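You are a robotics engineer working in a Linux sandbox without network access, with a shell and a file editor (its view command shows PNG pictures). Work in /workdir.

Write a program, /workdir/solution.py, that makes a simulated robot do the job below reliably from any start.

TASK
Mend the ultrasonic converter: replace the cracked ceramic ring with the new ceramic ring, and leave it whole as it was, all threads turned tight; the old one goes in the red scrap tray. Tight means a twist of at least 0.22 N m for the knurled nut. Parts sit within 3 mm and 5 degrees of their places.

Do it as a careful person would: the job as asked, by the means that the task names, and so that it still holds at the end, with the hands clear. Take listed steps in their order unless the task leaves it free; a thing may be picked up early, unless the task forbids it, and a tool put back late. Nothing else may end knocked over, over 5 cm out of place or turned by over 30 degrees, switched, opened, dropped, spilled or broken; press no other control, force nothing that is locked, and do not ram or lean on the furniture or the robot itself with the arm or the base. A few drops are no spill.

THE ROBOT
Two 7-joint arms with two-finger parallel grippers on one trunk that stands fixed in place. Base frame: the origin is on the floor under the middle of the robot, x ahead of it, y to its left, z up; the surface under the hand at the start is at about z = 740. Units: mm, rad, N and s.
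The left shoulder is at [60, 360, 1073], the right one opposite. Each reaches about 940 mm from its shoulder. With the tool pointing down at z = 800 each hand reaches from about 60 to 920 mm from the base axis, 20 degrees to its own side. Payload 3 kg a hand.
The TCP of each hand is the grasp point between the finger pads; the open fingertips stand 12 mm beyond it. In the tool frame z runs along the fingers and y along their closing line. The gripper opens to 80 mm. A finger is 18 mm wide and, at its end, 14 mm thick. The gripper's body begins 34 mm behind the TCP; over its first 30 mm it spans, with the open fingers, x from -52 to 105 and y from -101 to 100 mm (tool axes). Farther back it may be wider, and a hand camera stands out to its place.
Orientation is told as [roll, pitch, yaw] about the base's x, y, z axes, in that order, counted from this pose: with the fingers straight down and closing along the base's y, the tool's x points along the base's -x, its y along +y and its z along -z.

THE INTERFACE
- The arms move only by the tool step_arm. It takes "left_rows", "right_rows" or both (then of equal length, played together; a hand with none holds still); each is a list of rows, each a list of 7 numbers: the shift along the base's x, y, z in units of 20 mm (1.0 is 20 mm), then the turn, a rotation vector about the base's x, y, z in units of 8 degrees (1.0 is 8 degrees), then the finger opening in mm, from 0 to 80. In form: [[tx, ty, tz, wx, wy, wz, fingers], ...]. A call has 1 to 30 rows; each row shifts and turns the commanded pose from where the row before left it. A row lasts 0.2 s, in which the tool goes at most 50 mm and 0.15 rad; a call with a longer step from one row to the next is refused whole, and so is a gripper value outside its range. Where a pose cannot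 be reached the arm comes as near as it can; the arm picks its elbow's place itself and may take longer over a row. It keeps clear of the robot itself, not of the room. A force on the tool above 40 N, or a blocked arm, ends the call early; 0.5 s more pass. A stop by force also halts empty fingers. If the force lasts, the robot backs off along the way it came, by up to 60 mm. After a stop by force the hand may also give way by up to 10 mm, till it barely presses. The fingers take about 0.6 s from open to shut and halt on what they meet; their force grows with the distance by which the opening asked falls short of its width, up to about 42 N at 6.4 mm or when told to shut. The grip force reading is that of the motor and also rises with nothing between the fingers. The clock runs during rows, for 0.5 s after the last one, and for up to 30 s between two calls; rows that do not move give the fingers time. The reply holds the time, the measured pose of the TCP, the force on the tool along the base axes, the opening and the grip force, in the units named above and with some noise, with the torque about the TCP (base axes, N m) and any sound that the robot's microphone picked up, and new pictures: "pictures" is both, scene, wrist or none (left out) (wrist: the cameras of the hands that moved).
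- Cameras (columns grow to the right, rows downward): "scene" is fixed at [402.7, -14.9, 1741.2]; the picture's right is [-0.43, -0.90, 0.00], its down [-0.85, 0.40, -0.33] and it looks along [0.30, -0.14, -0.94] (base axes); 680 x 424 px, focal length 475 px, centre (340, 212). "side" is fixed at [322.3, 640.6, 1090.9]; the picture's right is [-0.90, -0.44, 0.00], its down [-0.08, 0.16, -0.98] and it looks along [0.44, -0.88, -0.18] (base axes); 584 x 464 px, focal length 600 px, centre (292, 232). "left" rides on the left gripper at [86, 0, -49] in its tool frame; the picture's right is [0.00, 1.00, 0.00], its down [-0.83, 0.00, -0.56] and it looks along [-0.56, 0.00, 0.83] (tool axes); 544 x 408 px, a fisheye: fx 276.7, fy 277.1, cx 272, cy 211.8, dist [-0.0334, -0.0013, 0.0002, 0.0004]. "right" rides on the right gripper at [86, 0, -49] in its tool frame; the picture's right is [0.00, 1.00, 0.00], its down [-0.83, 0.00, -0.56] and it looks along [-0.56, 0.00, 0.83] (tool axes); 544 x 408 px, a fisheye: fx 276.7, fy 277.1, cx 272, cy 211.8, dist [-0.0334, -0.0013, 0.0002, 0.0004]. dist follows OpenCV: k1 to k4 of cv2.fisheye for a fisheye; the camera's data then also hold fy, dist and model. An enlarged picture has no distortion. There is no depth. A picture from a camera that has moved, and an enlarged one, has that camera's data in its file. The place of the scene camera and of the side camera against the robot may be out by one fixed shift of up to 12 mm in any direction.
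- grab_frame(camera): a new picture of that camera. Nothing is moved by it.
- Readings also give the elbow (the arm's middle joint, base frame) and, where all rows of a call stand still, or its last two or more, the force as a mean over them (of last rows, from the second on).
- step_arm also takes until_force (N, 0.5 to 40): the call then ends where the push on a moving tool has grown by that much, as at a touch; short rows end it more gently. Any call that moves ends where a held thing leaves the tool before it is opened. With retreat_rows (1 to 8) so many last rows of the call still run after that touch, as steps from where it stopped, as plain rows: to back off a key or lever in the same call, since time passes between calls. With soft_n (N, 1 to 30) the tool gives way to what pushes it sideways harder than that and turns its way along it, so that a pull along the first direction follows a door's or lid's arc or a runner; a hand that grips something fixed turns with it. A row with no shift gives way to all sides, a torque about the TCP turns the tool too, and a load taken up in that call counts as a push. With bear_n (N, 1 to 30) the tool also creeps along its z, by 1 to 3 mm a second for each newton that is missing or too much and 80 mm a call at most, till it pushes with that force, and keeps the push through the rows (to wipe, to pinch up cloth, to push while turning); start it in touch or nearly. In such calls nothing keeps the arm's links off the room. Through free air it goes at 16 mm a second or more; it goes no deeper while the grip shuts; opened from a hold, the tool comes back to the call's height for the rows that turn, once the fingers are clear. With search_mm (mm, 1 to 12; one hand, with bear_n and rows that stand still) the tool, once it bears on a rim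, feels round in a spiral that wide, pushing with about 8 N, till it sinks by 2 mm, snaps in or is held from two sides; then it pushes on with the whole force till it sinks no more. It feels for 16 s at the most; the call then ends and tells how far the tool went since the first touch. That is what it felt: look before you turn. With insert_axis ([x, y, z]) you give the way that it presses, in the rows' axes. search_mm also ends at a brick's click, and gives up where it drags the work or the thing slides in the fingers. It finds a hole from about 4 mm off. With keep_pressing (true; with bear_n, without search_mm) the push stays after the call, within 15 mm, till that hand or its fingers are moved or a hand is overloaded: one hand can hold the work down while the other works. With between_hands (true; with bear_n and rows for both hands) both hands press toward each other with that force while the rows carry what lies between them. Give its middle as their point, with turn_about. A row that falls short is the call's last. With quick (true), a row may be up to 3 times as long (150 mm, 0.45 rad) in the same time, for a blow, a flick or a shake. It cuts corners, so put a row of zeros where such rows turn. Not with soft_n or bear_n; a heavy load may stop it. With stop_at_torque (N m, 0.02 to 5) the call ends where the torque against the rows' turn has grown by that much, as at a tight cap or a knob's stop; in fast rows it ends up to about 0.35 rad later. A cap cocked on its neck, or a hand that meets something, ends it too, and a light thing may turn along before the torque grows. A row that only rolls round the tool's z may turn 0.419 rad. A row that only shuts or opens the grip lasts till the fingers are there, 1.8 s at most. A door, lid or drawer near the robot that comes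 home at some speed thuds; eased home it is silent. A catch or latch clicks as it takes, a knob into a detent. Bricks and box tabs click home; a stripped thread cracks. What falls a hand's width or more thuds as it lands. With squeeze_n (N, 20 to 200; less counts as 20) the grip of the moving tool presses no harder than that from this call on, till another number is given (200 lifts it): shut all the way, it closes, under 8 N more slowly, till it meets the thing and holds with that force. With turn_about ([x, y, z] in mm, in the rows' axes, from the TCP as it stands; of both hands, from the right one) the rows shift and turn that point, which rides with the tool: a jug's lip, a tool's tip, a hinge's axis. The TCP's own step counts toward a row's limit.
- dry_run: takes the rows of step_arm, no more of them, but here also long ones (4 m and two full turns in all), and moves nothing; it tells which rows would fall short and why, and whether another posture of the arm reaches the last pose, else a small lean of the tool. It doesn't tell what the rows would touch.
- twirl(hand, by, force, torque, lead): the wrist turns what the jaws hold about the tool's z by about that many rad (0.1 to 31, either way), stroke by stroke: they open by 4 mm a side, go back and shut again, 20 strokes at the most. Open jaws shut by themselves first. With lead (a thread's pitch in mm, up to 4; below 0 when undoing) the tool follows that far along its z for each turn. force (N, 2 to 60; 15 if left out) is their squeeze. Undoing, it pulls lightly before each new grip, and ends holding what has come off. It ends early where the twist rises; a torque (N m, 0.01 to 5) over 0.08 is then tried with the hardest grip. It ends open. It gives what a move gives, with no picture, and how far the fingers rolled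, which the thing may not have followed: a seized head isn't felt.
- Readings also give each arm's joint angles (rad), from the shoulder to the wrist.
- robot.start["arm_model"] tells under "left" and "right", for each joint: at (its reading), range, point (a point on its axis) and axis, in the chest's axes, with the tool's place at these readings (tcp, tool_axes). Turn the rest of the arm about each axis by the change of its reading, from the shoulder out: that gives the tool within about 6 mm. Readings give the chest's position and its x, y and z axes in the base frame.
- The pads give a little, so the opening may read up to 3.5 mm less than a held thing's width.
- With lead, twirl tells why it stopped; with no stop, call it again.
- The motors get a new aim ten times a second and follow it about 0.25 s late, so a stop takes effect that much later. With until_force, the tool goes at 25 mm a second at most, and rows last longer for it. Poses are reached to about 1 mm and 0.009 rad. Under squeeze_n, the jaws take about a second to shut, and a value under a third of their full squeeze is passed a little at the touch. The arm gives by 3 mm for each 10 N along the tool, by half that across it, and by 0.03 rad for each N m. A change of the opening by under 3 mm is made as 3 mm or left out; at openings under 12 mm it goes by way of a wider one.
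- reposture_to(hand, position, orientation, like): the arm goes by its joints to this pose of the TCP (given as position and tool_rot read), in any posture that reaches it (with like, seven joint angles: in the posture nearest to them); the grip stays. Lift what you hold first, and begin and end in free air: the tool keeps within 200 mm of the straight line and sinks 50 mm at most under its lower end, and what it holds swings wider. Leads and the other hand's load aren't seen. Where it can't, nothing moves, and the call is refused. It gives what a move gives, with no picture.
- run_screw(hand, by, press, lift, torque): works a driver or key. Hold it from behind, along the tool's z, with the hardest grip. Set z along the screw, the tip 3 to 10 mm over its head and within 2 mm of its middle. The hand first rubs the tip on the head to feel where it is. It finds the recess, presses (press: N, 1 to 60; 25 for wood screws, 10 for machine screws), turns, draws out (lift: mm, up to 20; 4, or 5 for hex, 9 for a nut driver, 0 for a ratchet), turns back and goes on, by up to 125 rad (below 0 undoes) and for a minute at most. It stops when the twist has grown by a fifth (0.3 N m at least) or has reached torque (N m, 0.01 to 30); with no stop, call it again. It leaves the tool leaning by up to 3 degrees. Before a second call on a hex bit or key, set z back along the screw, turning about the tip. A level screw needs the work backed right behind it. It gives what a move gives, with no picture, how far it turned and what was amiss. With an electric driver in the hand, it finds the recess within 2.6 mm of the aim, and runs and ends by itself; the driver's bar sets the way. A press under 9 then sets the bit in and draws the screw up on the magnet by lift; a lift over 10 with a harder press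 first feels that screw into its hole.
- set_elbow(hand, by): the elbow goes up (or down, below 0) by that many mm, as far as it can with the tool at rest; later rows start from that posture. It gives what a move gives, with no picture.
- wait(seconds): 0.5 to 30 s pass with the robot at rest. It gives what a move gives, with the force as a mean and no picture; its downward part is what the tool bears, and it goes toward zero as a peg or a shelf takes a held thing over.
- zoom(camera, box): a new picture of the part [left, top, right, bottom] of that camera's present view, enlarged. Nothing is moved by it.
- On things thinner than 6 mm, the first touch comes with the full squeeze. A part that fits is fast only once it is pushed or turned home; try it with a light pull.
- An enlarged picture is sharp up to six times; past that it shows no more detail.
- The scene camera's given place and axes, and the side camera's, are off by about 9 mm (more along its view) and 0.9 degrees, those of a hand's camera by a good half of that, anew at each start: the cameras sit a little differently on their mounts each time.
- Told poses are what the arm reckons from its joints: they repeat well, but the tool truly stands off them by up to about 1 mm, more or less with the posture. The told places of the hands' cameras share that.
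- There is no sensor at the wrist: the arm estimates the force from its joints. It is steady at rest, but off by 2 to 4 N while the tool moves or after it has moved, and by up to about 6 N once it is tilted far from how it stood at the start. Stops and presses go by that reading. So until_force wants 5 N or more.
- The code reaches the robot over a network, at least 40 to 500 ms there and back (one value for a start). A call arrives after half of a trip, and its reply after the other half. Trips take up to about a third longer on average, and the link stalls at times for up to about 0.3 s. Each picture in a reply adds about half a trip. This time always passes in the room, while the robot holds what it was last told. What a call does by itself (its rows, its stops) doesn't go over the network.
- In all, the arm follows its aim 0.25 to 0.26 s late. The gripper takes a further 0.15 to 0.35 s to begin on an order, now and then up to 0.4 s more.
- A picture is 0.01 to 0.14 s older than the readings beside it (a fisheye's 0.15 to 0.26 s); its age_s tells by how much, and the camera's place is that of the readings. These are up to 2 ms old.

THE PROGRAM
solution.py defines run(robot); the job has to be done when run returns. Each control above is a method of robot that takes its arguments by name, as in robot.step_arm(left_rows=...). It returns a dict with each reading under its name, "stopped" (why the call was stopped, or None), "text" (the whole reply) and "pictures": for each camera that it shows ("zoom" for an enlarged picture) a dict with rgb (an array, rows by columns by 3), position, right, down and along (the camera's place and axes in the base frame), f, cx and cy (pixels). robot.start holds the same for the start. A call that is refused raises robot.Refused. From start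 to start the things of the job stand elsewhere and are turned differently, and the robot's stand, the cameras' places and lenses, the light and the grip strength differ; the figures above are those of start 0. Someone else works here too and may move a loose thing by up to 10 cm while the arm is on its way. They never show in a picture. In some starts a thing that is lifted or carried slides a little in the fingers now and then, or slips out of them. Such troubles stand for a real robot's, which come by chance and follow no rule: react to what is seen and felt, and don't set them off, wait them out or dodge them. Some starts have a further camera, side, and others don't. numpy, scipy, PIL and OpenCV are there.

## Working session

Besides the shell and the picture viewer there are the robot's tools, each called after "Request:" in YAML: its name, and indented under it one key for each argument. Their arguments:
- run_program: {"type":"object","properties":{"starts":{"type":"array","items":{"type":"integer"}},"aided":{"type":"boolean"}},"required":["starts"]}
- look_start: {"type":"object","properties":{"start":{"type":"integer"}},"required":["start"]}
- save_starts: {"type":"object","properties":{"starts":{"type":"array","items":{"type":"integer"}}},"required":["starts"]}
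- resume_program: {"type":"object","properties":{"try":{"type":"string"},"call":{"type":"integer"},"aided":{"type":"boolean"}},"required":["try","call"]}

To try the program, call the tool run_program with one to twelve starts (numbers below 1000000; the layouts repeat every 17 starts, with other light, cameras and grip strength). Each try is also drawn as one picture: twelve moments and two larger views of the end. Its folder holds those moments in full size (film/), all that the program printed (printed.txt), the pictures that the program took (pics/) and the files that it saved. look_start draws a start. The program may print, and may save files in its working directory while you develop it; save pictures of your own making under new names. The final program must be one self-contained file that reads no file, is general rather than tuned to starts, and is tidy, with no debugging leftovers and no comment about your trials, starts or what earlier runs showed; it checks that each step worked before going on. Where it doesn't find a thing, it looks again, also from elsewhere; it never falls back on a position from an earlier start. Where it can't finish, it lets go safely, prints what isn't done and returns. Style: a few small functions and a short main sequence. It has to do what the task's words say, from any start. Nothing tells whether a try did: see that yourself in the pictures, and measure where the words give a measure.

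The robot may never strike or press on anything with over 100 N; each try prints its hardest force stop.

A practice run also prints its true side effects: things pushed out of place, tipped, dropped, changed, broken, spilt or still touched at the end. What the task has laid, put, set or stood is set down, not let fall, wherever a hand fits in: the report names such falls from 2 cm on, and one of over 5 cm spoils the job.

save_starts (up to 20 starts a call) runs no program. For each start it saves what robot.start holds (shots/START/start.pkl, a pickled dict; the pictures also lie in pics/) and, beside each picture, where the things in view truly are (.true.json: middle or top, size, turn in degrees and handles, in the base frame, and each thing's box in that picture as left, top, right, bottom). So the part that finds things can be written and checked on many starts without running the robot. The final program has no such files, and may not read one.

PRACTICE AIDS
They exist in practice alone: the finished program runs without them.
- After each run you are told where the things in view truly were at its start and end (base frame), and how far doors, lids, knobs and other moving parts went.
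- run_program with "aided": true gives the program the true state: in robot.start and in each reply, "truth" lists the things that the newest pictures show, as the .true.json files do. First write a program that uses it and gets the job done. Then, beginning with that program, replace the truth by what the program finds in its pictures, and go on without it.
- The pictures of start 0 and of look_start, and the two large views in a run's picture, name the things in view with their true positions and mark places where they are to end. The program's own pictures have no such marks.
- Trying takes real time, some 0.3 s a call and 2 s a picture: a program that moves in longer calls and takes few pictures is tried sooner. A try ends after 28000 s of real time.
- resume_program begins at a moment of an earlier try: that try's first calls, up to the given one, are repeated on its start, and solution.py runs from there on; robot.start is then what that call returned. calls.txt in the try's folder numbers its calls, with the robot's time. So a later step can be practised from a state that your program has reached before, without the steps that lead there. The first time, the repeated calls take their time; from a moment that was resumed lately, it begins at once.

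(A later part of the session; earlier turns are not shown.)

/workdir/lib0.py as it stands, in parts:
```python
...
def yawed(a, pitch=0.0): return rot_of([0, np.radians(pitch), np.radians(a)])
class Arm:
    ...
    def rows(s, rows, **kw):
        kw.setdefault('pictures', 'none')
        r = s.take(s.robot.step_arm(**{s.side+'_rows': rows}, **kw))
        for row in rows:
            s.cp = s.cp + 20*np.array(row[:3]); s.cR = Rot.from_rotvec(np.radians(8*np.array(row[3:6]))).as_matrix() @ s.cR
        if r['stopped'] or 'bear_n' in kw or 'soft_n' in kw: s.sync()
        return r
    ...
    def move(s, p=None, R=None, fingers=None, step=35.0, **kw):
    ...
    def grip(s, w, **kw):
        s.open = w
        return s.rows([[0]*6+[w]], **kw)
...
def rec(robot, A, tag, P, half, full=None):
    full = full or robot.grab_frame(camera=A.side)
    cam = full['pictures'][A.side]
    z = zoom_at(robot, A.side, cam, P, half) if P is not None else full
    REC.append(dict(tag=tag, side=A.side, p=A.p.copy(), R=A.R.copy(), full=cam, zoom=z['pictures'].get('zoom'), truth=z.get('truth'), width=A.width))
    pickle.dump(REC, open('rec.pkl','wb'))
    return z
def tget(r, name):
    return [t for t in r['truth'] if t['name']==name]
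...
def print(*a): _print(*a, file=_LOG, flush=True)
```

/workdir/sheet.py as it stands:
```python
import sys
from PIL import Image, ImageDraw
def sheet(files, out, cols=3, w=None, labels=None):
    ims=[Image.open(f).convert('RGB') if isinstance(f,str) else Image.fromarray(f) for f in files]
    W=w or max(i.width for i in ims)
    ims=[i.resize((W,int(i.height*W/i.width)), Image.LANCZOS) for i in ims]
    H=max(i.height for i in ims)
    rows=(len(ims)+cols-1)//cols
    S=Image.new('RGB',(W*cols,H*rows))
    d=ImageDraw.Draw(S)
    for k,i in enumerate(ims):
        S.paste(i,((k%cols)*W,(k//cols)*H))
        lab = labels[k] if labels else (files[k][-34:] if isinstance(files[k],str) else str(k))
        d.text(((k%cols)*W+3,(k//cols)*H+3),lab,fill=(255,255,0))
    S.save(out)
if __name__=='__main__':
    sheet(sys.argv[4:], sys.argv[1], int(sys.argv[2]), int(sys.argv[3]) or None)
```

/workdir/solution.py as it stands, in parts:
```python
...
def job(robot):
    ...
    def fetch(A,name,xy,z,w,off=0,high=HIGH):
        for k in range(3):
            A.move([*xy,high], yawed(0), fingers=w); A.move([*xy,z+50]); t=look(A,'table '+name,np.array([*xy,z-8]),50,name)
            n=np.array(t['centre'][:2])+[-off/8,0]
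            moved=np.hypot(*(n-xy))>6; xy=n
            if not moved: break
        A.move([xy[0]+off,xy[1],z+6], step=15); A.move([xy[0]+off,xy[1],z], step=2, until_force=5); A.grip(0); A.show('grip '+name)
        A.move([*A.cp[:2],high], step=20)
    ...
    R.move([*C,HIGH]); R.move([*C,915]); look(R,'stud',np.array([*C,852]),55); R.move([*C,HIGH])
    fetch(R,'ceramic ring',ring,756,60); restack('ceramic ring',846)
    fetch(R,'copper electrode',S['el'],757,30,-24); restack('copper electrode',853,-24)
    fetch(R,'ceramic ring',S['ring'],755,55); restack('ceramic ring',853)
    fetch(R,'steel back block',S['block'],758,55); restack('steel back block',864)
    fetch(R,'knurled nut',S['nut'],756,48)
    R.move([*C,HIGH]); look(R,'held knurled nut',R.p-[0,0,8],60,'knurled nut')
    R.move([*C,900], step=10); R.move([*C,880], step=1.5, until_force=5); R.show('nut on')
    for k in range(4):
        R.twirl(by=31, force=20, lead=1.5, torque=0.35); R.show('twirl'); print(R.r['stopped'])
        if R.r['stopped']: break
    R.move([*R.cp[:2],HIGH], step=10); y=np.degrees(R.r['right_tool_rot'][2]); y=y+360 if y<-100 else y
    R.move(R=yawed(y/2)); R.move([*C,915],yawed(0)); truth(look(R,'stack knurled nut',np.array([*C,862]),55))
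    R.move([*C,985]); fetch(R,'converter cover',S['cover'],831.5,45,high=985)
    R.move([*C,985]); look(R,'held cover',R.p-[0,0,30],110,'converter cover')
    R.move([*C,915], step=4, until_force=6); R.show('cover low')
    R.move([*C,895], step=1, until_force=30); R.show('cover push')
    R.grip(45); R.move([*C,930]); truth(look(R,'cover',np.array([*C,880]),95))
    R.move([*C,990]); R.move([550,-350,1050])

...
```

Request:
resume_program:
  try: "013_start0"
  call: 130
  aided: true

```text
start 0: the program ran to its end; ended at 802 s after 173 calls; force stops 0; side effects: none; picture: runs/014_start0/film.png
truly, at the start (base frame, mm): ceramic ring middle [671.0, 67.0, 744.0], turned -70.0 degrees; converter cover middle [770.0, -60.0, 859.0], turned -90.0 degrees; red scrap tray top [710.0, -250.0, 744.0], turned -90.0 degrees
truly, at the end (base frame, mm): ceramic ring middle [771.0, -59.0, 832.0], turned -71.0 degrees; converter cover middle [770.0, -60.0, 860.0], turned -90.0 degrees; cracked ceramic ring middle [710.0, -250.0, 748.0], turned -91.0 degrees; red scrap tray top [710.0, -250.0, 744.0], turned -90.0 degrees; scrap tray middle [710.0, -250.0, 755.0], turned -90.0 degrees
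```

```bash
cd /workdir && cut -c1-330 runs/014_start0/log.txt | grep -v '^    ' ; tail -12 runs/014_start0/log.txt | grep '^    '; python3 - <<'E'
import pickle,sys
sys.path.insert(0,'.')
from sheet import sheet
R=pickle.load(open('runs/014_start0/rec.pkl','rb'))
sheet([r['zoom']['rgb'] for r in R], 'v/b.png', 6, 300, [r['tag'] for r in R])
E
```

```text
down copper electrode t=336.9 [587.8, -419.7, 757.9] [0.0, 0.0, -0.005] F [-0.7, -1.4, 0.2] T [-0.06, 0.05, 0.0] w 11.0 41.8 stopped in row 6 (right hand): the force on the tool changed by as much as was asked; the commanded pose now lies on the row's line, as far along as the tool got []
   LOOK parked copper electrode [ 610. -420.  749.] ([610.0, -420.0, 749.0], 178.0, 0)
   LOOK stack cracked ceramic ring [770. -60. 852.] ([770.0, -61.0, 832.0], -91.0, 0)
at cracked ceramic ring t=350.1 [769.4, -60.0, 845.2] [-0.002, 0.0, 0.001] F [0.2, -0.3, 2.1] T [-0.09, 0.07, -0.01] w 52.0 0.0 None []
grip t=351.9 [769.5, -60.0, 845.2] [0.0, -0.004, 0.002] F [0.3, -0.4, 2.5] T [-0.08, 0.08, 0.01] w 36.7 42.2 None []
wiggled t=356.7 [769.2, -60.0, 854.2] [-0.001, -0.002, 0.002] F [0.0, 1.0, -1.6] T [-0.36, 0.11, -0.2] w 36.7 41.3 None []
   LOOK held cracked ceramic ring [770. -60. 917.] ([770.0, -60.0, 912.0], -91.0, 0)
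down cracked ceramic ring t=367.7 [709.6, -250.5, 761.0] [0.0, -0.002, 0.0] F [-0.3, 0.7, -0.5] T [-0.23, -0.11, -0.11] w 36.7 41.3 stopped in row 6 (right hand): the force on the tool changed by as much as was asked; the commanded pose now lies on the row's line, as far along as the tool got []
   LOOK parked cracked ceramic ring [ 710. -250.  753.] ([710.0, -250.0, 748.0], -91.0, 0)
   LOOK table ceramic ring [671.  67. 748.] ([671.0, 67.0, 744.0], -70.0, 0)
grip ceramic ring t=385.6 [671.2, 67.4, 755.5] [0.001, 0.003, 0.002] F [0.6, 0.2, 0.2] T [-0.11, 0.1, 0.18] w 36.2 41.6 None []
   LOOK held ceramic ring [770. -60. 917.] ([770.0, -59.0, 913.0], -71.0, 0)
seat ceramic ring t=395.3 [769.9, -59.8, 845.8] [0.002, 0.003, 0.002] F [0.0, 1.5, -0.3] T [-0.34, -0.15, -0.14] w 36.2 41.4 None []
   LOOK stack ceramic ring [770. -60. 852.] ([770.0, -60.0, 832.0], -71.0, 0)
   LOOK table copper electrode [ 610. -420.  749.] ([610.0, -420.0, 749.0], 178.0, 0)
grip copper electrode t=408.7 [590.0, -419.3, 756.4] [0.002, 0.002, 0.0] F [1.0, -1.1, 0.3] T [-0.09, 0.07, 0.02] w 11.2 41.5 None []
   LOOK held copper electrode [770. -60. 917.] ([767.0, -60.0, 917.0], 178.0, 0)
seat copper electrode t=421.5 [747.1, -59.0, 852.1] [0.002, 0.003, 0.0] F [-0.3, 0.3, 0.7] T [-0.31, 0.18, -0.1] w 11.2 41.9 stopped in row 14 (right hand): the force on the tool changed by as much as was asked; the commanded pose now lies on the row's line, as far along as the tool got []
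   LOOK stack copper electrode [770. -60. 852.] ([767.0, -60.0, 845.0], 178.0, 0)
   LOOK table ceramic ring [ 610. -340.  747.] ([611.0, -339.0, 744.0], -90.0, 0)
grip ceramic ring t=434.1 [610.6, -338.9, 754.9] [-0.001, 0.003, 0.0] F [0.5, -0.9, 1.6] T [-0.14, 0.14, -0.02] w 36.9 42.8 None []
   LOOK held ceramic ring [770. -60. 917.] ([770.0, -60.0, 832.0], -71.0, 0)
seat ceramic ring t=445.0 [769.9, -60.4, 852.5] [-0.001, 0.002, 0.002] F [0.2, -0.2, -0.4] T [-0.29, -0.04, 0.1] w 36.9 42.1 stopped in row 14 (right hand): the force on the tool changed by as much as was asked; the commanded pose now lies on the row's line, as far along as the tool got []
   LOOK stack ceramic ring [770. -60. 852.] ([770.0, -60.0, 842.0], -90.0, 0)
   LOOK table steel back block [ 610. -260.  750.] ([610.0, -261.0, 749.0], -90.0, 0)
grip steel back block t=457.8 [609.5, -260.6, 757.9] [-0.002, -0.002, 0.0] F [0.5, 0.0, -0.5] T [-0.02, 0.24, -0.19] w 37.5 41.4 None []
   LOOK held steel back block [770. -60. 917.] ([769.0, -59.0, 917.0], -90.0, 0)
seat steel back block t=467.9 [770.0, -59.6, 863.7] [0.0, -0.002, 0.002] F [1.0, 0.5, 0.2] T [-0.23, 0.09, -0.05] w 37.5 42.2 stopped in row 11 (right hand): the force on the tool changed by as much as was asked; the commanded pose now lies on the row's line, as far along as the tool got []
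   LOOK stack steel back block [770. -60. 852.] ([770.0, -59.0, 855.0], -90.0, 0)
   LOOK table knurled nut [ 610. -180.  748.] ([610.0, -178.0, 747.0], 85.0, 0)
grip knurled nut t=480.3 [609.8, -178.2, 755.8] [0.0, -0.002, 0.0] F [0.1, -1.2, -0.3] T [-0.09, -0.07, -0.08] w 29.0 41.6 None []
   LOOK held knurled nut [770. -60. 917.] ([769.0, -59.0, 916.0], 85.0, 0)
nut on t=489.9 [770.1, -60.5, 888.6] [0.0, -0.002, 0.0] F [0.9, 0.2, 0.3] T [-0.21, -0.04, -0.11] w 28.9 41.5 stopped in row 12 (right hand): the force on the tool changed by as much as was asked; the commanded pose now lies on the row's line, as far along as the tool got []
twirl t=555.1 [769.9, -61.5, 885.8] [-0.009, -0.012, -1.412] F [-0.3, 0.1, -0.2] T [-0.05, -0.06, -0.01] w 45.2 0.0 None ['fingers rolled: 17.104', 'strokes: 6']
None
twirl t=621.2 [769.9, -60.5, 883.1] [-0.009, -0.002, -1.424] F [0.2, -0.3, -0.3] T [-0.17, 0.08, -0.06] w 45.0 0.1 None ['fingers rolled: 15.708', 'strokes: 6']
None
twirl t=690.7 [769.9, -62.0, 881.6] [-0.005, -0.008, -1.407] F [-1.7, 0.6, -0.1] T [-0.37, -0.26, -0.11] w 44.9 0.1 None ['fingers rolled: 15.708', 'strokes: 6']
None
twirl t=761.9 [770.0, -60.3, 881.0] [-0.004, 0.007, -1.386] F [-1.5, -0.3, 0.7] T [-0.25, -0.17, -0.04] w 44.7 0.0 None ['fingers rolled: 15.708', 'strokes: 6']
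None
   LOOK table converter cover [ 770. -460.  824.] ([771.0, -459.0, 787.0], -90.0, 0)
grip converter cover t=779.0 [770.3, -459.2, 830.3] [0.002, -0.003, -0.006] F [0.2, -0.6, 0.5] T [0.01, 0.08, -0.03] w 19.2 42.4 None []
   LOOK held cover [769. -61. 954.] ([769.0, -60.0, 941.0], -90.0, 0)
cover low t=789.5 [769.3, -60.4, 914.4] [0.0, -0.005, -0.006] F [1.9, 0.9, -0.6] T [-0.29, 0.23, 0.07] w 19.2 42.2 None []
cover push t=794.0 [770.5, -60.1, 903.0] [0.002, -0.012, -0.005] F [0.0, 0.0, 11.6] T [-0.27, -0.05, 0.05] w 19.2 41.9 None []
    scrap tray [710.0, -250.0, 755.0] -90.0 0 [740.0, 770.0]
    leaflet [1066.0, -151.0, 873.0] -87.0 0 [740.0, 1005.0]
    ceramic ring [771.0, -59.0, 832.0] -71.0 0 [828.0, 836.0]
    converter cover [770.0, -60.0, 860.0] -90.0 0 [813.0, 907.0]
    cracked ceramic ring [710.0, -250.0, 748.0] -91.0 0 [744.0, 752.0]
    scrap tray [710.0, -250.0, 755.0] -90.0 0 [740.0, 770.0]
    leaflet [1066.0, -151.0, 873.0] -87.0 0 [740.0, 1005.0]
```

View /workdir/v/b.png

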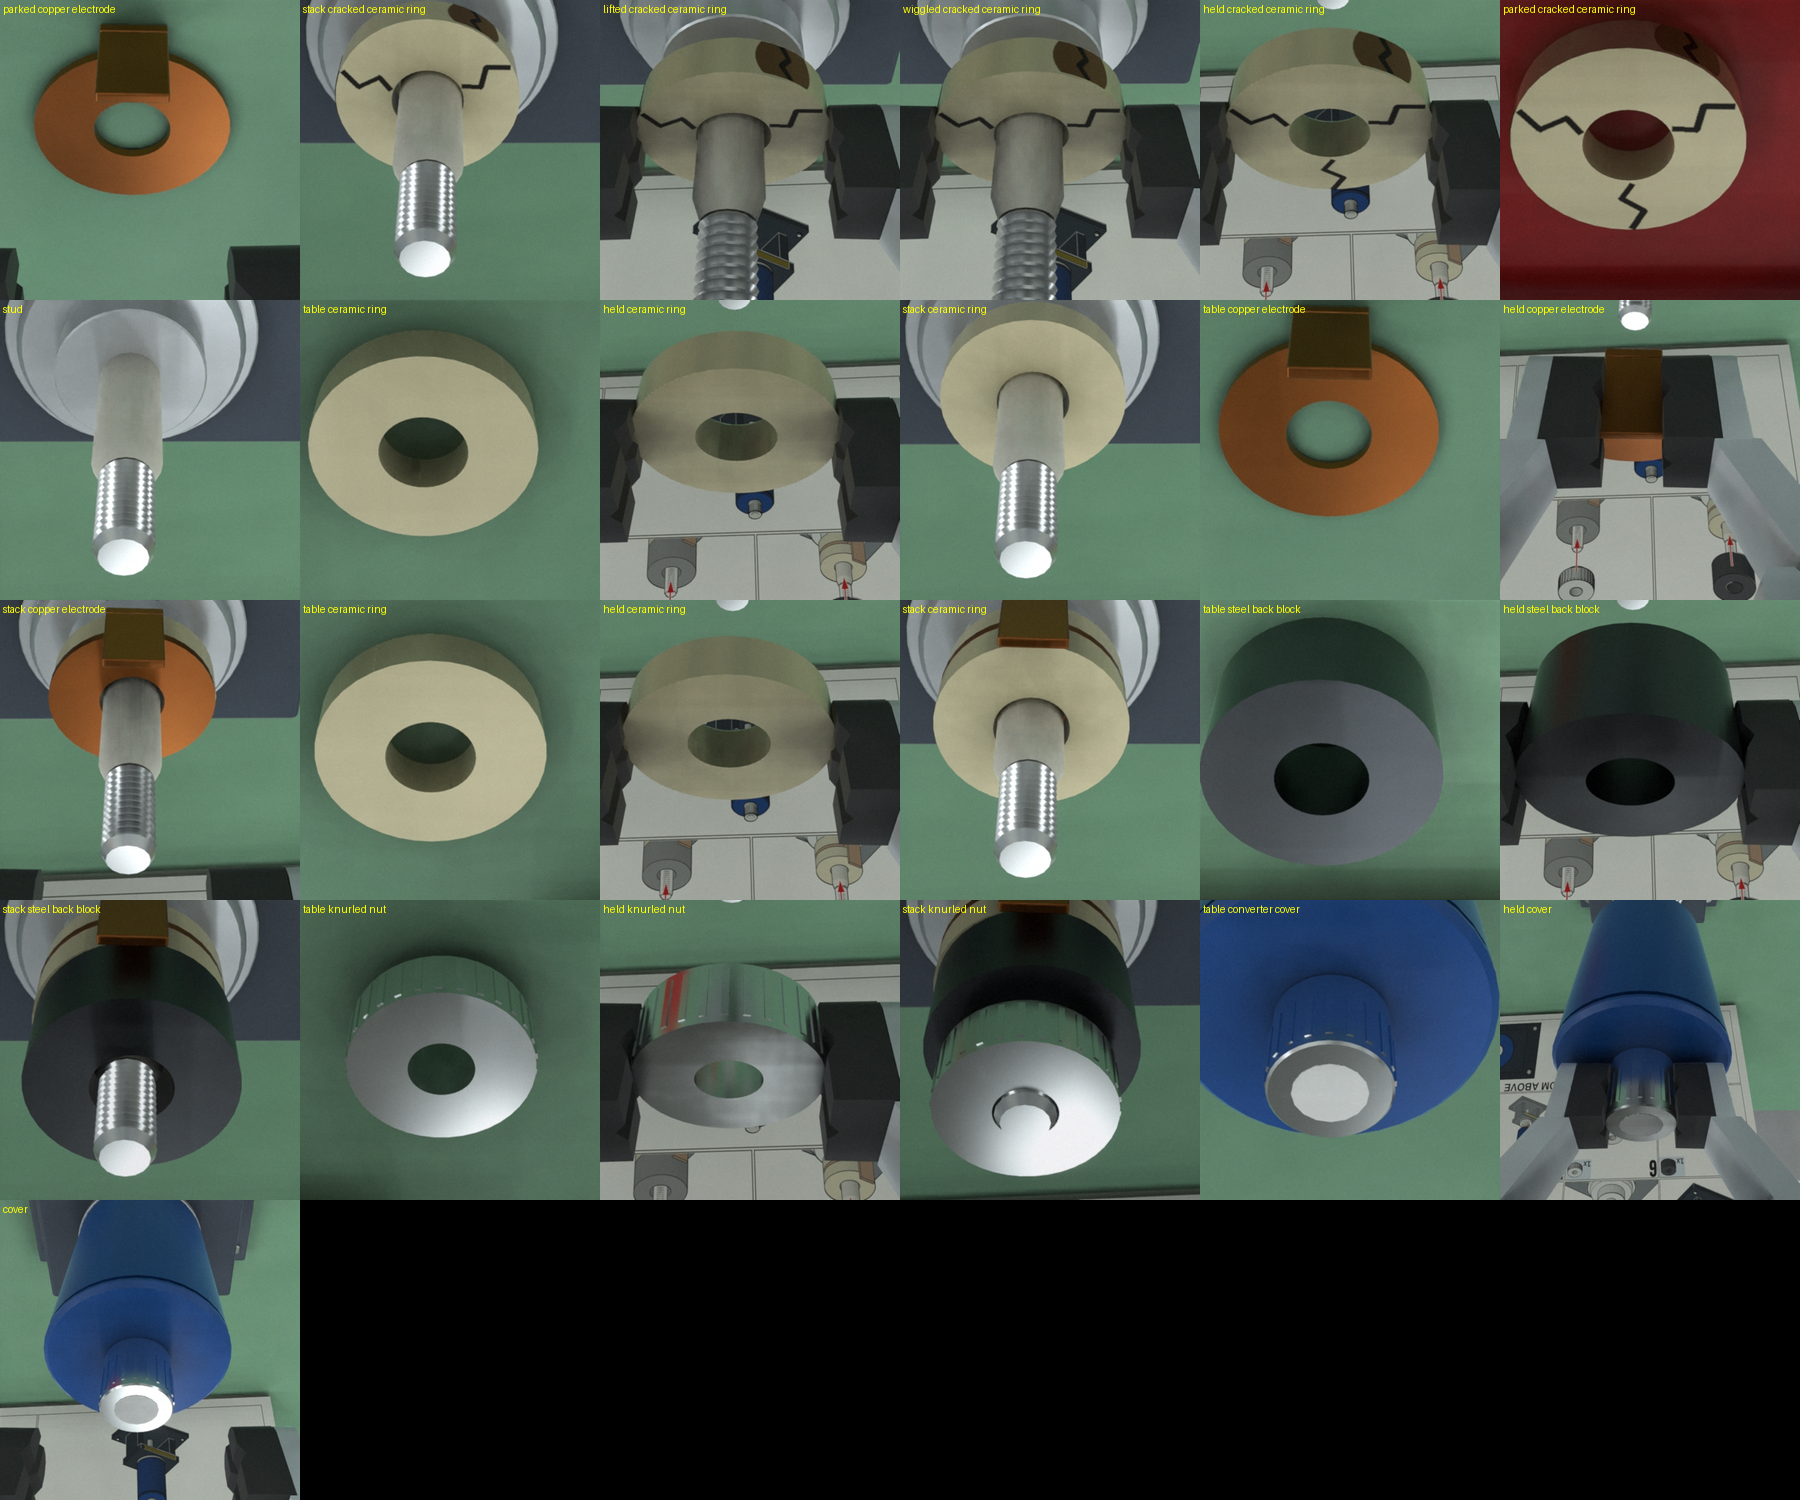

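```bash
cd /workdir && grep -n 'nut' runs/014_start0/log.txt | cut -c1-200 | tail -5; grep -h twirl runs/013_start{0,2,3,5,8}/log.txt | cut -c1-420; grep -n -i twirl runs/014_start0/calls.txt
```

```text
36:   LOOK table knurled nut [ 610. -180.  748.] ([610.0, -178.0, 747.0], 85.0, 0)
37:grip knurled nut t=480.3 [609.8, -178.2, 755.8] [0.0, -0.002, 0.0] F [0.1, -1.2, -0.3] T [-0.09, -0.07, -0.08] w 29.0 41.6 None []
38:   LOOK held knurled nut [770. -60. 917.] ([769.0, -59.0, 916.0], 85.0, 0)
39:nut on t=489.9 [770.1, -60.5, 888.6] [0.0, -0.002, 0.0] F [0.9, 0.2, 0.3] T [-0.21, -0.04, -0.11] w 28.9 41.5 stopped in row 12 (right hand): the force on the tool changed by as much as was asked; 
52:    knurled nut [770.0, -60.0, 871.0] 86.0 0 [864.0, 878.0]
twirl t=52.4 [770.6, -60.6, 879.6] [-0.002, 0.0, 3.006] F [0.7, -0.1, 1.3] T [-0.13, 0.01, 0.05] w 45.1 0.2 None ['fingers rolled: -3.002', 'strokes: 2']
twirl t=117.6 [770.0, -60.5, 883.2] [0.002, 0.009, -2.225] F [-0.5, -0.1, -0.4] T [-0.07, 0.16, -0.17] w 45.5 0.1 None ['fingers rolled: -13.614', 'strokes: 5']
twirl t=182.2 [770.0, -60.5, 886.6] [-0.007, 0.016, -2.396] F [-0.9, -0.4, 0.5] T [-0.1, -0.18, -0.13] w 45.4 0.0 None ['fingers rolled: -12.392', 'strokes: 5']
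twirl t=229.9 [769.5, -60.8, 893.5] [-0.012, 0.016, -2.389] F [1.1, 0.5, 0.1] T [-0.26, 0.04, -0.01] w 29.4 20.4 it has come off its thread and is still held ['fingers rolled: -9.425', 'strokes: 4']
twirl t=90.5 [768.9, -59.4, 879.8] [-0.002, -0.002, 3.002] F [-0.3, 1.6, -1.9] T [-0.18, -0.05, 0.06] w 45.2 0.1 None ['fingers rolled: -3.002', 'strokes: 2']
twirl t=156.2 [769.2, -59.4, 884.4] [0.005, 0.004, -2.229] F [1.1, 1.2, -1.9] T [-0.09, 0.11, 0.0] w 45.2 0.0 None ['fingers rolled: -13.614', 'strokes: 5']
twirl t=220.8 [769.4, -59.2, 887.3] [-0.002, 0.008, -2.397] F [1.1, 0.7, -2.9] T [-0.18, 0.08, 0.04] w 45.2 0.0 None ['fingers rolled: -12.392', 'strokes: 5']
twirl t=293.6 [769.2, -59.5, 895.3] [-0.003, -0.014, 1.166] F [1.8, 1.2, -2.7] T [-0.19, 0.23, -0.07] w 28.9 17.1 it has come off its thread and is still held ['fingers rolled: -10.891', 'strokes: 6']
twirl t=73.0 [770.5, -10.5, 879.8] [0.0, 0.003, 3.0] F [-0.2, -1.1, 0.0] T [0.04, -0.1, 0.01] w 45.1 0.1 None ['fingers rolled: -3.002', 'strokes: 2']
twirl t=137.5 [770.5, -10.2, 883.5] [-0.009, 0.003, -2.407] F [0.5, -1.3, 0.0] T [0.09, 0.07, -0.08] w 45.6 0.0 None ['fingers rolled: -13.439', 'strokes: 5']
twirl t=201.0 [770.6, -10.3, 886.5] [-0.003, 0.005, -2.404] F [-0.1, -0.8, 0.3] T [0.06, -0.13, 0.06] w 45.6 0.1 None ['fingers rolled: -12.566', 'strokes: 5']
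twirl t=263.0 [770.2, -10.9, 895.1] [0.002, 0.004, -2.393] F [-0.8, 0.0, -0.9] T [0.03, -0.15, -0.05] w 29.4 16.4 it has come off its thread and is still held ['fingers rolled: -12.566', 'strokes: 5']
twirl t=80.4 [770.0, -60.2, 879.8] [0.0, 0.002, 3.0] F [0.7, -0.5, 0.6] T [0.16, 0.01, 0.14] w 45.1 0.0 None ['fingers rolled: -3.002', 'strokes: 2']
twirl t=145.2 [770.0, -60.3, 883.0] [-0.004, 0.002, -2.226] F [1.9, -0.3, 0.7] T [0.07, 0.14, 0.05] w 45.6 0.0 None ['fingers rolled: -13.614', 'strokes: 5']
twirl t=208.4 [769.8, -60.2, 886.4] [0.005, -0.006, -2.393] F [-0.9, -0.7, -0.9] T [0.15, -0.18, 0.12] w 45.6 0.1 None ['fingers rolled: -12.392', 'strokes: 5']
twirl t=278.6 [769.8, -60.0, 893.2] [0.002, 0.015, 1.169] F [1.3, -0.8, -1.1] T [-0.06, 0.02, -0.04] w 28.8 19.3 it has come off its thread and is still held ['fingers rolled: -10.891', 'strokes: 6']
twirl t=76.4 [768.8, -59.7, 879.8] [0.0, 0.0, 3.0] F [-1.1, -0.1, 1.0] T [0.07, 0.04, -0.22] w 45.1 0.1 None ['fingers rolled: -3.002', 'strokes: 2']
twirl t=142.0 [769.2, -60.0, 883.1] [0.002, 0.0, -2.238] F [0.4, -0.5, -0.4] T [0.08, 0.15, -0.16] w 45.4 0.1 None ['fingers rolled: -13.614', 'strokes: 5']
twirl t=206.7 [769.5, -59.8, 886.2] [-0.007, 0.005, -2.409] F [0.0, -0.6, -0.3] T [0.08, 0.18, -0.14] w 45.4 0.1 None ['fingers rolled: -12.392', 'strokes: 5']
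twirl t=281.7 [769.4, -60.4, 888.8] [0.003, -0.009, 1.141] F [-0.4, 0.5, 0.3] T [0.02, 0.14, -0.11] w 45.8 0.0 None ['fingers rolled: -10.891', 'strokes: 6']
twirl t=328.9 [769.7, -59.9, 889.3] [0.002, 0.002, 1.824] F [-0.2, 0.3, 0.6] T [-0.12, 0.1, -0.21] w 44.5 0.1 it turns too hard, or the strokes slip, at about 0.66 N m ['fingers rolled: -3.142', 'strokes: 6']
twirl t=396.9 [769.6, -59.9, 891.0] [0.002, -0.003, 1.201] F [1.1, 0.5, 1.4] T [-0.04, 0.24, -0.12] w 45.8 0.0 None ['fingers rolled: -6.72', 'strokes: 8']
twirl t=443.2 [769.3, -61.5, 891.7] [0.0, 0.0, 1.388] F [0.2, -0.3, 0.5] T [0.06, 0.33, -0.17] w 45.1 0.0 it turns too hard, or the strokes slip, at about 0.66 N m ['fingers rolled: -2.862', 'strokes: 6']
34:34 52.4 s twirl
35:35 117.6 s twirl
36:36 182.2 s twirl
37:37 229.9 s twirl
271:271 555.1 s twirl
272:272 621.2 s twirl
273:273 690.7 s twirl
274:274 761.9 s twirl
```

```bash
cd /workdir && cat > exp2.py <<'E'
def job(robot):
    R=Arm(robot,'right'); C=np.array([770,-60.])
    def nut():
        r=robot.grab_frame(camera='right'); t=tget(r,'knurled nut'); return t and (t[0]['centre'],t[0]['yaw'],t[0]['foot_top_z'])
    def still(tag):
        r=R.rows([[0]*6+[R.open]]*4); print(tag,'yaw %.1f'%np.degrees(r['right_tool_rot'][2]), r['right_position'],'F',r['right_wrist_force'],'T',r['right_wrist_torque'],R.width,r['right_finger_force'],nut())
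    R.open=45
    for s in range(5):
        R.move([*C,880],yawed(120)); still('open'); R.grip(0); still('shut')
        for k in range(8):
            r=R.rows([[0,0,0,0,0,-1,0]]*3, stop_at_torque=0.3); print('   ',r['stopped'], r['right_wrist_torque']); still('turn')
            if r['stopped']: break
        else:
            R.grip(45); continue
        for k in range(6):
            r=R.rows([[0,0,0,0,0,-0.25,0]]); still('more')
        R.grip(45); still('open')
        break
def run(robot):
    import traceback
    try: job(robot)
    except Exception: print(traceback.format_exc())
E
cat lib0.py exp2.py > solution.py
```

```text
(no output)
```

Request:
resume_program:
  try: "014_start0"
  call: 272
  aided: true

```text
start 0: the program ran to its end; ended at 749 s after 155 calls; force stops 0; side effects: none; picture: runs/015_start0/film.png
truly, at the start (base frame, mm): ceramic ring middle [671.0, 67.0, 744.0], turned -70.0 degrees; converter cover middle [770.0, -60.0, 859.0], turned -90.0 degrees; red scrap tray top [710.0, -250.0, 744.0], turned -90.0 degrees
truly, at the end (base frame, mm): ceramic ring middle [771.0, -59.0, 832.0], turned -71.0 degrees; copper electrode middle [767.0, -60.0, 845.0], turned 178.0 degrees; ceramic ring middle [770.0, -60.0, 842.0], turned -90.0 degrees; steel back block middle [770.0, -59.0, 855.0], turned -90.0 degrees; knurled nut middle [770.0, -60.0, 872.0], turned -6.0 degrees; converter cover middle [771.0, -459.0, 787.0], turned -90.0 degrees; cracked ceramic ring middle [710.0, -250.0, 748.0], turned -91.0 degrees; red scrap tray top [710.0, -250.0, 744.0], turned -90.0 degrees; scrap tray middle [710.0, -250.0, 755.0], turned -90.0 degrees; leaflet middle [1066.0, -151.0, 873.0], turned -87.0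 degrees
```

```bash
cd /workdir && cut -c1-220 runs/015_start0/log.txt | grep -v '^    None'
```

```text
open yaw -118.8 [769.6, -59.5, 882.0] F [-0.6, 0.3, -0.6] T [-0.08, -0.06, -0.07] 45.0 0.0 ([770.0, -60.0, 872.0], -2.0, [865.0, 879.0])
shut yaw -118.8 [770.4, -60.5, 882.3] F [3.6, -1.6, -1.1] T [0.01, 0.02, -0.06] 29.0 41.7 ([770.0, -60.0, 872.0], -2.0, [865.0, 879.0])
turn yaw -119.3 [770.4, -60.5, 882.4] F [4.3, -0.5, 0.2] T [-0.15, 0.03, -0.09] 29.0 42.1 ([770.0, -60.0, 872.0], -3.0, [865.0, 879.0])
turn yaw -119.3 [770.4, -60.5, 882.4] F [4.1, -0.5, 0.2] T [-0.16, -0.01, -0.08] 29.0 42.4 ([770.0, -60.0, 872.0], -3.0, [865.0, 879.0])
turn yaw -119.3 [770.4, -60.5, 882.4] F [4.2, -0.4, 0.2] T [-0.16, 0.02, -0.09] 29.0 41.8 ([770.0, -60.0, 872.0], -3.0, [865.0, 879.0])
turn yaw -119.3 [770.4, -60.5, 882.4] F [4.0, -0.6, 0.3] T [-0.17, 0.0, -0.08] 29.0 42.0 ([770.0, -60.0, 872.0], -3.0, [865.0, 879.0])
turn yaw -119.3 [770.4, -60.5, 882.4] F [3.9, -0.6, 0.2] T [-0.16, -0.01, -0.07] 29.0 42.5 ([770.0, -60.0, 872.0], -3.0, [865.0, 879.0])
turn yaw -119.3 [770.4, -60.5, 882.4] F [4.0, -0.4, 0.1] T [-0.16, 0.0, -0.09] 29.0 42.2 ([770.0, -60.0, 872.0], -3.0, [865.0, 879.0])
turn yaw -119.3 [770.4, -60.5, 882.4] F [3.9, -0.5, 0.1] T [-0.17, -0.02, -0.09] 29.0 42.0 ([770.0, -60.0, 872.0], -3.0, [865.0, 879.0])
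turn yaw -119.3 [770.4, -60.5, 882.4] F [4.0, -0.5, 0.1] T [-0.18, -0.02, -0.08] 29.0 42.1 ([770.0, -60.0, 872.0], -3.0, [865.0, 879.0])
open yaw -119.3 [769.5, -60.0, 882.3] F [0.5, -0.6, 0.3] T [-0.11, 0.08, -0.14] 45.0 0.1 ([770.0, -60.0, 872.0], -3.0, [865.0, 879.0])
shut yaw -119.3 [770.0, -60.8, 882.3] F [3.2, -0.6, -0.6] T [-0.2, -0.05, -0.09] 29.0 41.9 ([770.0, -60.0, 872.0], -4.0, [865.0, 879.0])
turn yaw -119.3 [770.0, -60.8, 882.3] F [3.4, -0.6, -0.7] T [-0.2, -0.04, -0.07] 29.0 42.0 ([770.0, -60.0, 872.0], -4.0, [865.0, 879.0])
turn yaw -119.3 [770.0, -60.8, 882.3] F [3.4, -0.6, -0.7] T [-0.23, -0.06, -0.06] 29.0 41.6 ([770.0, -60.0, 872.0], -4.0, [865.0, 879.0])
turn yaw -119.3 [770.0, -60.8, 882.3] F [3.5, -0.6, -0.6] T [-0.2, -0.03, -0.08] 29.0 42.4 ([770.0, -60.0, 872.0], -4.0, [865.0, 879.0])
turn yaw -119.3 [770.0, -60.8, 882.3] F [3.4, -0.6, -0.6] T [-0.23, -0.05, -0.05] 29.0 41.7 ([770.0, -60.0, 872.0], -4.0, [865.0, 879.0])
turn yaw -119.3 [770.0, -60.8, 882.3] F [3.5, -0.7, -0.6] T [-0.2, -0.03, -0.07] 29.0 42.0 ([770.0, -60.0, 872.0], -4.0, [865.0, 879.0])
turn yaw -119.3 [770.0, -60.8, 882.3] F [3.4, -0.7, -0.7] T [-0.21, -0.04, -0.06] 29.0 41.9 ([770.0, -60.0, 872.0], -4.0, [865.0, 879.0])
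turn yaw -119.3 [770.0, -60.8, 882.3] F [3.5, -0.5, -0.7] T [-0.22, -0.03, -0.05] 29.0 41.7 ([770.0, -60.0, 872.0], -4.0, [865.0, 879.0])
turn yaw -119.3 [770.0, -60.8, 882.3] F [3.5, -0.5, -0.7] T [-0.24, -0.03, -0.06] 29.0 42.0 ([770.0, -60.0, 872.0], -4.0, [865.0, 879.0])
open yaw -119.3 [769.2, -60.4, 882.2] F [-0.1, -1.2, 0.7] T [-0.04, 0.08, -0.01] 45.0 0.0 ([770.0, -60.0, 872.0], -4.0, [865.0, 879.0])
shut yaw -119.4 [770.5, -60.3, 882.4] F [3.0, -0.9, 0.1] T [-0.2, 0.07, -0.04] 28.9 42.0 ([770.0, -60.0, 872.0], -5.0, [865.0, 879.0])
turn yaw -119.4 [770.5, -60.3, 882.4] F [3.0, -1.0, -0.1] T [-0.18, 0.07, -0.03] 28.9 42.1 ([770.0, -60.0, 872.0], -5.0, [865.0, 879.0])
turn yaw -119.4 [770.5, -60.3, 882.4] F [3.1, -0.9, -0.1] T [-0.19, 0.07, -0.04] 28.9 41.9 ([770.0, -60.0, 872.0], -5.0, [865.0, 879.0])
turn yaw -119.4 [770.5, -60.3, 882.4] F [3.2, -0.9, 0.0] T [-0.17, 0.07, -0.05] 28.9 42.0 ([770.0, -60.0, 872.0], -5.0, [865.0, 879.0])
turn yaw -119.4 [770.5, -60.3, 882.4] F [2.9, -1.0, 0.0] T [-0.17, 0.06, -0.04] 28.9 42.1 ([770.0, -60.0, 872.0], -5.0, [865.0, 879.0])
turn yaw -119.4 [770.5, -60.3, 882.4] F [3.0, -1.0, -0.1] T [-0.16, 0.08, -0.03] 28.9 42.0 ([770.0, -60.0, 872.0], -5.0, [865.0, 879.0])
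turn yaw -119.4 [770.5, -60.3, 882.4] F [3.0, -0.8, -0.2] T [-0.17, 0.05, -0.03] 28.9 41.6 ([770.0, -60.0, 872.0], -5.0, [865.0, 879.0])
turn yaw -119.3 [770.5, -60.3, 882.4] F [3.0, -1.0, -0.2] T [-0.17, 0.06, -0.04] 28.9 42.1 ([770.0, -60.0, 872.0], -5.0, [865.0, 879.0])
turn yaw -119.3 [770.5, -60.3, 882.4] F [2.9, -1.1, -0.2] T [-0.16, 0.05, -0.02] 28.9 42.0 ([770.0, -60.0, 872.0], -5.0, [865.0, 879.0])
open yaw -119.3 [769.5, -59.9, 882.5] F [-0.1, 0.2, -0.4] T [-0.13, 0.13, 0.01] 44.9 0.1 ([770.0, -60.0, 872.0], -5.0, [865.0, 879.0])
shut yaw -119.4 [770.3, -60.6, 882.6] F [0.6, -1.2, 0.0] T [-0.36, -0.17, 0.02] 28.9 41.8 ([770.0, -60.0, 872.0], -6.0, [865.0, 879.0])
turn yaw -119.4 [770.3, -60.6, 882.6] F [0.7, -1.1, 0.1] T [-0.36, -0.17, 0.01] 28.9 41.8 ([770.0, -60.0, 872.0], -6.0, [865.0, 879.0])
turn yaw -119.4 [770.3, -60.6, 882.6] F [0.6, -1.1, 0.0] T [-0.35, -0.16, 0.02] 28.9 42.4 ([770.0, -60.0, 872.0], -6.0, [865.0, 879.0])
turn yaw -119.3 [770.3, -60.6, 882.6] F [0.8, -1.3, 0.1] T [-0.33, -0.18, 0.03] 28.9 42.2 ([770.0, -60.0, 872.0], -6.0, [865.0, 879.0])
turn yaw -119.3 [770.3, -60.6, 882.6] F [0.7, -1.2, 0.1] T [-0.33, -0.17, 0.03] 28.9 41.3 ([770.0, -60.0, 872.0], -6.0, [865.0, 879.0])
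turn yaw -119.3 [770.3, -60.6, 882.6] F [2.8, 0.2, 0.0] T [-0.32, -0.07, 0.05] 28.9 41.8 ([770.0, -60.0, 872.0], -6.0, [865.0, 879.0])
turn yaw -119.3 [770.3, -60.6, 882.6] F [3.2, -0.4, -0.1] T [-0.21, -0.01, 0.04] 28.9 42.0 ([770.0, -60.0, 872.0], -6.0, [865.0, 879.0])
turn yaw -119.3 [770.3, -60.6, 882.6] F [3.1, -0.4, 0.1] T [-0.23, -0.03, 0.05] 28.9 41.9 ([770.0, -60.0, 872.0], -6.0, [865.0, 879.0])
turn yaw -119.3 [770.3, -60.6, 882.6] F [3.1, -0.3, 0.1] T [-0.22, -0.05, 0.04] 28.9 41.9 ([770.0, -60.0, 872.0], -6.0, [865.0, 879.0])
open yaw -119.3 [770.3, -60.6, 882.6] F [-1.2, 0.7, 0.0] T [-0.22, -0.05, 0.03] 44.9 0.1 ([770.0, -60.0, 872.0], -6.0, [865.0, 879.0])
shut yaw -119.3 [770.3, -60.7, 882.6] F [-1.2, 0.7, 0.1] T [-0.24, -0.07, 0.04] 28.9 41.7 ([770.0, -60.0, 872.0], -6.0, [865.0, 879.0])
turn yaw -119.3 [770.3, -60.7, 882.6] F [-1.3, 0.8, 0.1] T [-0.26, -0.05, 0.03] 28.9 41.2 ([770.0, -60.0, 872.0], -6.0, [865.0, 879.0])
turn yaw -119.3 [770.3, -60.7, 882.6] F [-1.3, 0.7, 0.1] T [-0.26, -0.06, 0.05] 28.9 41.6 ([770.0, -60.0, 872.0], -6.0, [865.0, 879.0])
turn yaw -119.3 [770.3, -60.7, 882.6] F [-1.2, 0.8, 0.0] T [-0.24, -0.05, 0.05] 28.9 42.1 ([770.0, -60.0, 872.0], -6.0, [865.0, 879.0])
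turn yaw -119.3 [770.3, -60.7, 882.6] F [-1.3, 0.8, -0.1] T [-0.25, -0.04, 0.06] 28.9 41.8 ([770.0, -60.0, 872.0], -6.0, [865.0, 879.0])
turn yaw -119.3 [770.3, -60.7, 882.6] F [-1.3, 0.7, -0.1] T [-0.25, -0.06, 0.06] 28.9 42.0 ([770.0, -60.0, 872.0], -6.0, [865.0, 879.0])
turn yaw -119.3 [770.3, -60.7, 882.6] F [-1.2, 0.7, -0.1] T [-0.24, -0.05, 0.06] 28.9 42.0 ([770.0, -60.0, 872.0], -6.0, [865.0, 879.0])
turn yaw -119.3 [770.3, -60.7, 882.6] F [-1.4, 0.6, 0.0] T [-0.24, -0.06, 0.08] 28.9 42.0 ([770.0, -60.0, 872.0], -6.0, [865.0, 879.0])
turn yaw -119.3 [770.3, -60.7, 882.6] F [-1.3, 0.6, 0.1] T [-0.25, -0.04, 0.06] 28.9 42.4 ([770.0, -60.0, 872.0], -6.0, [865.0, 879.0])
```

```bash
cd /workdir && python3 - <<'E'
s=open('exp2.py').read()
s=s.replace("R.move([*C,880],yawed(120)); still('open')","R.move([*C,880],yawed(20)); R.move([*C,880],yawed(150)); still('open')").replace("[[0,0,0,0,0,-1,0]]*3, stop_at_torque=0.3); print('   ',r['stopped'], r['right_wrist_torque']); still('turn')","[[0,0,0,0,0,-0.5,0]]*15, stop_at_torque=0.3); print('   ',r['stopped'], r['right_wrist_torque']); still('turn')").replace('range(8)','range(4)').replace('range(5)','range(3)').replace("for k in range(6)","for k in range(10)")
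open('exp2.py','w').write(s)
E
cat lib0.py exp2.py > solution.py
```

```text
(no output)
```

Request:
resume_program:
  try: "014_start0"
  call: 272
  aided: true

```text
start 0: the program ran to its end; ended at 681 s after 52 calls; force stops 0; side effects: none; picture: runs/016_start0/film.png
truly, at the start (base frame, mm): ceramic ring middle [671.0, 67.0, 744.0], turned -70.0 degrees; converter cover middle [770.0, -60.0, 859.0], turned -90.0 degrees; red scrap tray top [710.0, -250.0, 744.0], turned -90.0 degrees
truly, at the end (base frame, mm): ceramic ring middle [771.0, -59.0, 832.0], turned -71.0 degrees; copper electrode middle [767.0, -60.0, 845.0], turned 178.0 degrees; ceramic ring middle [770.0, -60.0, 842.0], turned -90.0 degrees; steel back block middle [770.0, -59.0, 855.0], turned -90.0 degrees; knurled nut middle [770.0, -60.0, 871.0], turned 125.0 degrees; converter cover middle [771.0, -459.0, 787.0], turned -90.0 degrees; cracked ceramic ring middle [710.0, -250.0, 748.0], turned -91.0 degrees; red scrap tray top [710.0, -250.0, 744.0], turned -90.0 degrees; scrap tray middle [710.0, -250.0, 755.0], turned -90.0 degrees; leaflet middle [1066.0, -151.0, 873.0], turned -87.0 degrees
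```

```bash
cd /workdir && cut -c1-200 runs/016_start0/log.txt | grep -v '^    None'
```

```text
open yaw 149.9 [769.7, -60.1, 879.8] F [1.1, 1.4, -0.1] T [-0.32, -0.01, -0.14] 45.0 0.1 ([770.0, -60.0, 872.0], -2.0, [865.0, 879.0])
shut yaw 149.9 [769.6, -60.2, 879.8] F [-0.4, 0.2, 0.9] T [-0.37, -0.05, -0.11] 29.1 42.0 ([770.0, -60.0, 872.0], -2.0, [865.0, 879.0])
turn yaw 90.3 [769.8, -60.0, 879.5] F [1.1, -0.6, -0.9] T [-0.11, 0.17, -0.08] 29.1 41.8 ([770.0, -60.0, 872.0], -61.0, [865.0, 879.0])
turn yaw 30.1 [770.2, -60.3, 879.2] F [3.9, 1.9, 0.7] T [-0.43, 0.18, 0.02] 29.1 41.6 ([770.0, -60.0, 872.0], -121.0, [865.0, 879.0])
turn yaw -30.0 [770.1, -60.8, 879.0] F [5.8, -1.0, 0.9] T [-0.24, 0.25, -0.13] 29.1 41.7 ([770.0, -60.0, 871.0], 178.0, [864.0, 878.0])
    stopped in row 9 (right hand): the torque grew by the amount asked; the commanded pose is now the measured one [-0.42, 0.36, 0.14]
turn yaw -63.4 [770.0, -61.0, 878.9] F [1.7, 1.3, -0.1] T [-0.42, 0.33, 0.14] 29.1 41.9 ([770.0, -60.0, 871.0], 145.0, [864.0, 878.0])
more yaw -65.7 [770.0, -61.0, 878.9] F [1.2, -0.6, 0.7] T [-0.19, 0.28, 0.08] 29.1 41.6 ([770.0, -60.0, 871.0], 143.0, [864.0, 878.0])
more yaw -67.5 [770.0, -61.0, 878.9] F [0.0, 0.2, 1.0] T [-0.22, 0.27, 0.14] 29.1 42.0 ([770.0, -60.0, 871.0], 141.0, [864.0, 878.0])
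more yaw -69.6 [770.0, -61.0, 878.9] F [-0.1, -0.5, -0.7] T [-0.2, 0.15, 0.17] 29.1 42.6 ([770.0, -60.0, 871.0], 139.0, [864.0, 878.0])
more yaw -71.4 [770.0, -61.0, 878.9] F [0.0, -0.3, 1.8] T [-0.24, 0.29, 0.08] 29.1 42.2 ([770.0, -60.0, 871.0], 137.0, [864.0, 878.0])
more yaw -73.5 [770.0, -61.0, 878.9] F [-0.2, 0.0, -0.4] T [-0.23, 0.05, 0.1] 29.1 42.1 ([770.0, -60.0, 871.0], 135.0, [864.0, 878.0])
more yaw -75.5 [770.0, -61.0, 878.9] F [1.4, 0.6, 0.3] T [-0.27, 0.2, -0.02] 29.1 42.1 ([770.0, -60.0, 871.0], 133.0, [864.0, 878.0])
more yaw -77.6 [770.0, -61.0, 878.8] F [0.2, 0.0, -0.2] T [-0.17, 0.09, -0.05] 29.1 41.8 ([770.0, -60.0, 871.0], 131.0, [864.0, 878.0])
more yaw -79.7 [770.0, -61.0, 878.8] F [1.2, 0.9, 0.1] T [-0.2, 0.06, -0.07] 29.1 41.7 ([770.0, -60.0, 871.0], 129.0, [864.0, 878.0])
more yaw -81.4 [770.0, -61.0, 878.8] F [-0.3, 1.2, 1.5] T [-0.29, -0.12, -0.14] 29.1 42.7 ([770.0, -60.0, 871.0], 127.0, [864.0, 878.0])
more yaw -83.6 [769.9, -61.0, 878.8] F [-0.4, -0.1, 1.5] T [-0.21, 0.09, -0.11] 29.1 42.1 ([770.0, -60.0, 871.0], 125.0, [864.0, 878.0])
open yaw -83.6 [769.9, -61.0, 878.8] F [0.6, 0.1, 1.1] T [-0.23, 0.15, -0.1] 45.1 0.2 ([770.0, -60.0, 871.0], 125.0, [864.0, 878.0])
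```

```bash
cd /workdir && tail -2 runs/016_start0/calls.txt; python3 - <<'E'
import pickle
for s in (0,2,3,5):
    R=pickle.load(open(f'runs/013_start{s}/rec.pkl','rb'))
    for r in R:
        if r['tag']=='stack knurled nut': print([ (t['name'],t['centre'],t['yaw']) for t in r['truth'] if 'nut' in t['name']])
s=open('exp2.py').read()
i=s.index("    for s in range(3)"); j=s.index("def run(")
s=s[:i]+"""    R.move([*C,879.5],yawed(20)); R.move([*C,879.5],yawed(60)); still('open'); R.grip(0); still('shut')
    for k in range(36):
        r=R.rows([[0,0,0,0,0,-0.5,0]]); still('more')
        if r['stopped'] or 'crack' in r['text']: print(r['text'])
    R.grip(45); still('open')
"""+s[j:]
open('exp2.py','w').write(s)
E
cat lib0.py exp2.py > solution.py
```

```text
323 681.0 s step_arm
324 681.1 s grab_frame
[('knurled nut', [770.0, -60.0, 871.0], -90.0)]
[('knurled nut', [770.0, -60.0, 871.0], -90.0)]
[('knurled nut', [770.0, -10.0, 871.0], -90.0)]
[('knurled nut', [770.0, -60.0, 871.0], -90.0)]
```

Request:
resume_program:
  try: "016_start0"
  call: 324
  aided: true

```text
start 0: the program ran to its end; ended at 778 s after 118 calls; force stops 0; side effects: none; picture: runs/017_start0/film.png
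truly, at the start (base frame, mm): ceramic ring middle [671.0, 67.0, 744.0], turned -70.0 degrees; converter cover middle [770.0, -60.0, 859.0], turned -90.0 degrees; red scrap tray top [710.0, -250.0, 744.0], turned -90.0 degrees
truly, at the end (base frame, mm): ceramic ring middle [771.0, -59.0, 832.0], turned -72.0 degrees; copper electrode middle [767.0, -60.0, 845.0], turned 176.0 degrees; ceramic ring middle [770.0, -60.0, 842.0], turned -94.0 degrees; steel back block middle [770.0, -59.0, 855.0], turned -95.0 degrees; knurled nut middle [770.0, -60.0, 871.0], turned 78.0 degrees; converter cover middle [771.0, -459.0, 787.0], turned -90.0 degrees; cracked ceramic ring middle [710.0, -250.0, 748.0], turned -91.0 degrees; red scrap tray top [710.0, -250.0, 744.0], turned -90.0 degrees; scrap tray middle [710.0, -250.0, 755.0], turned -90.0 degrees; leaflet middle [1066.0, -151.0, 873.0], turned -87.0 degrees
```

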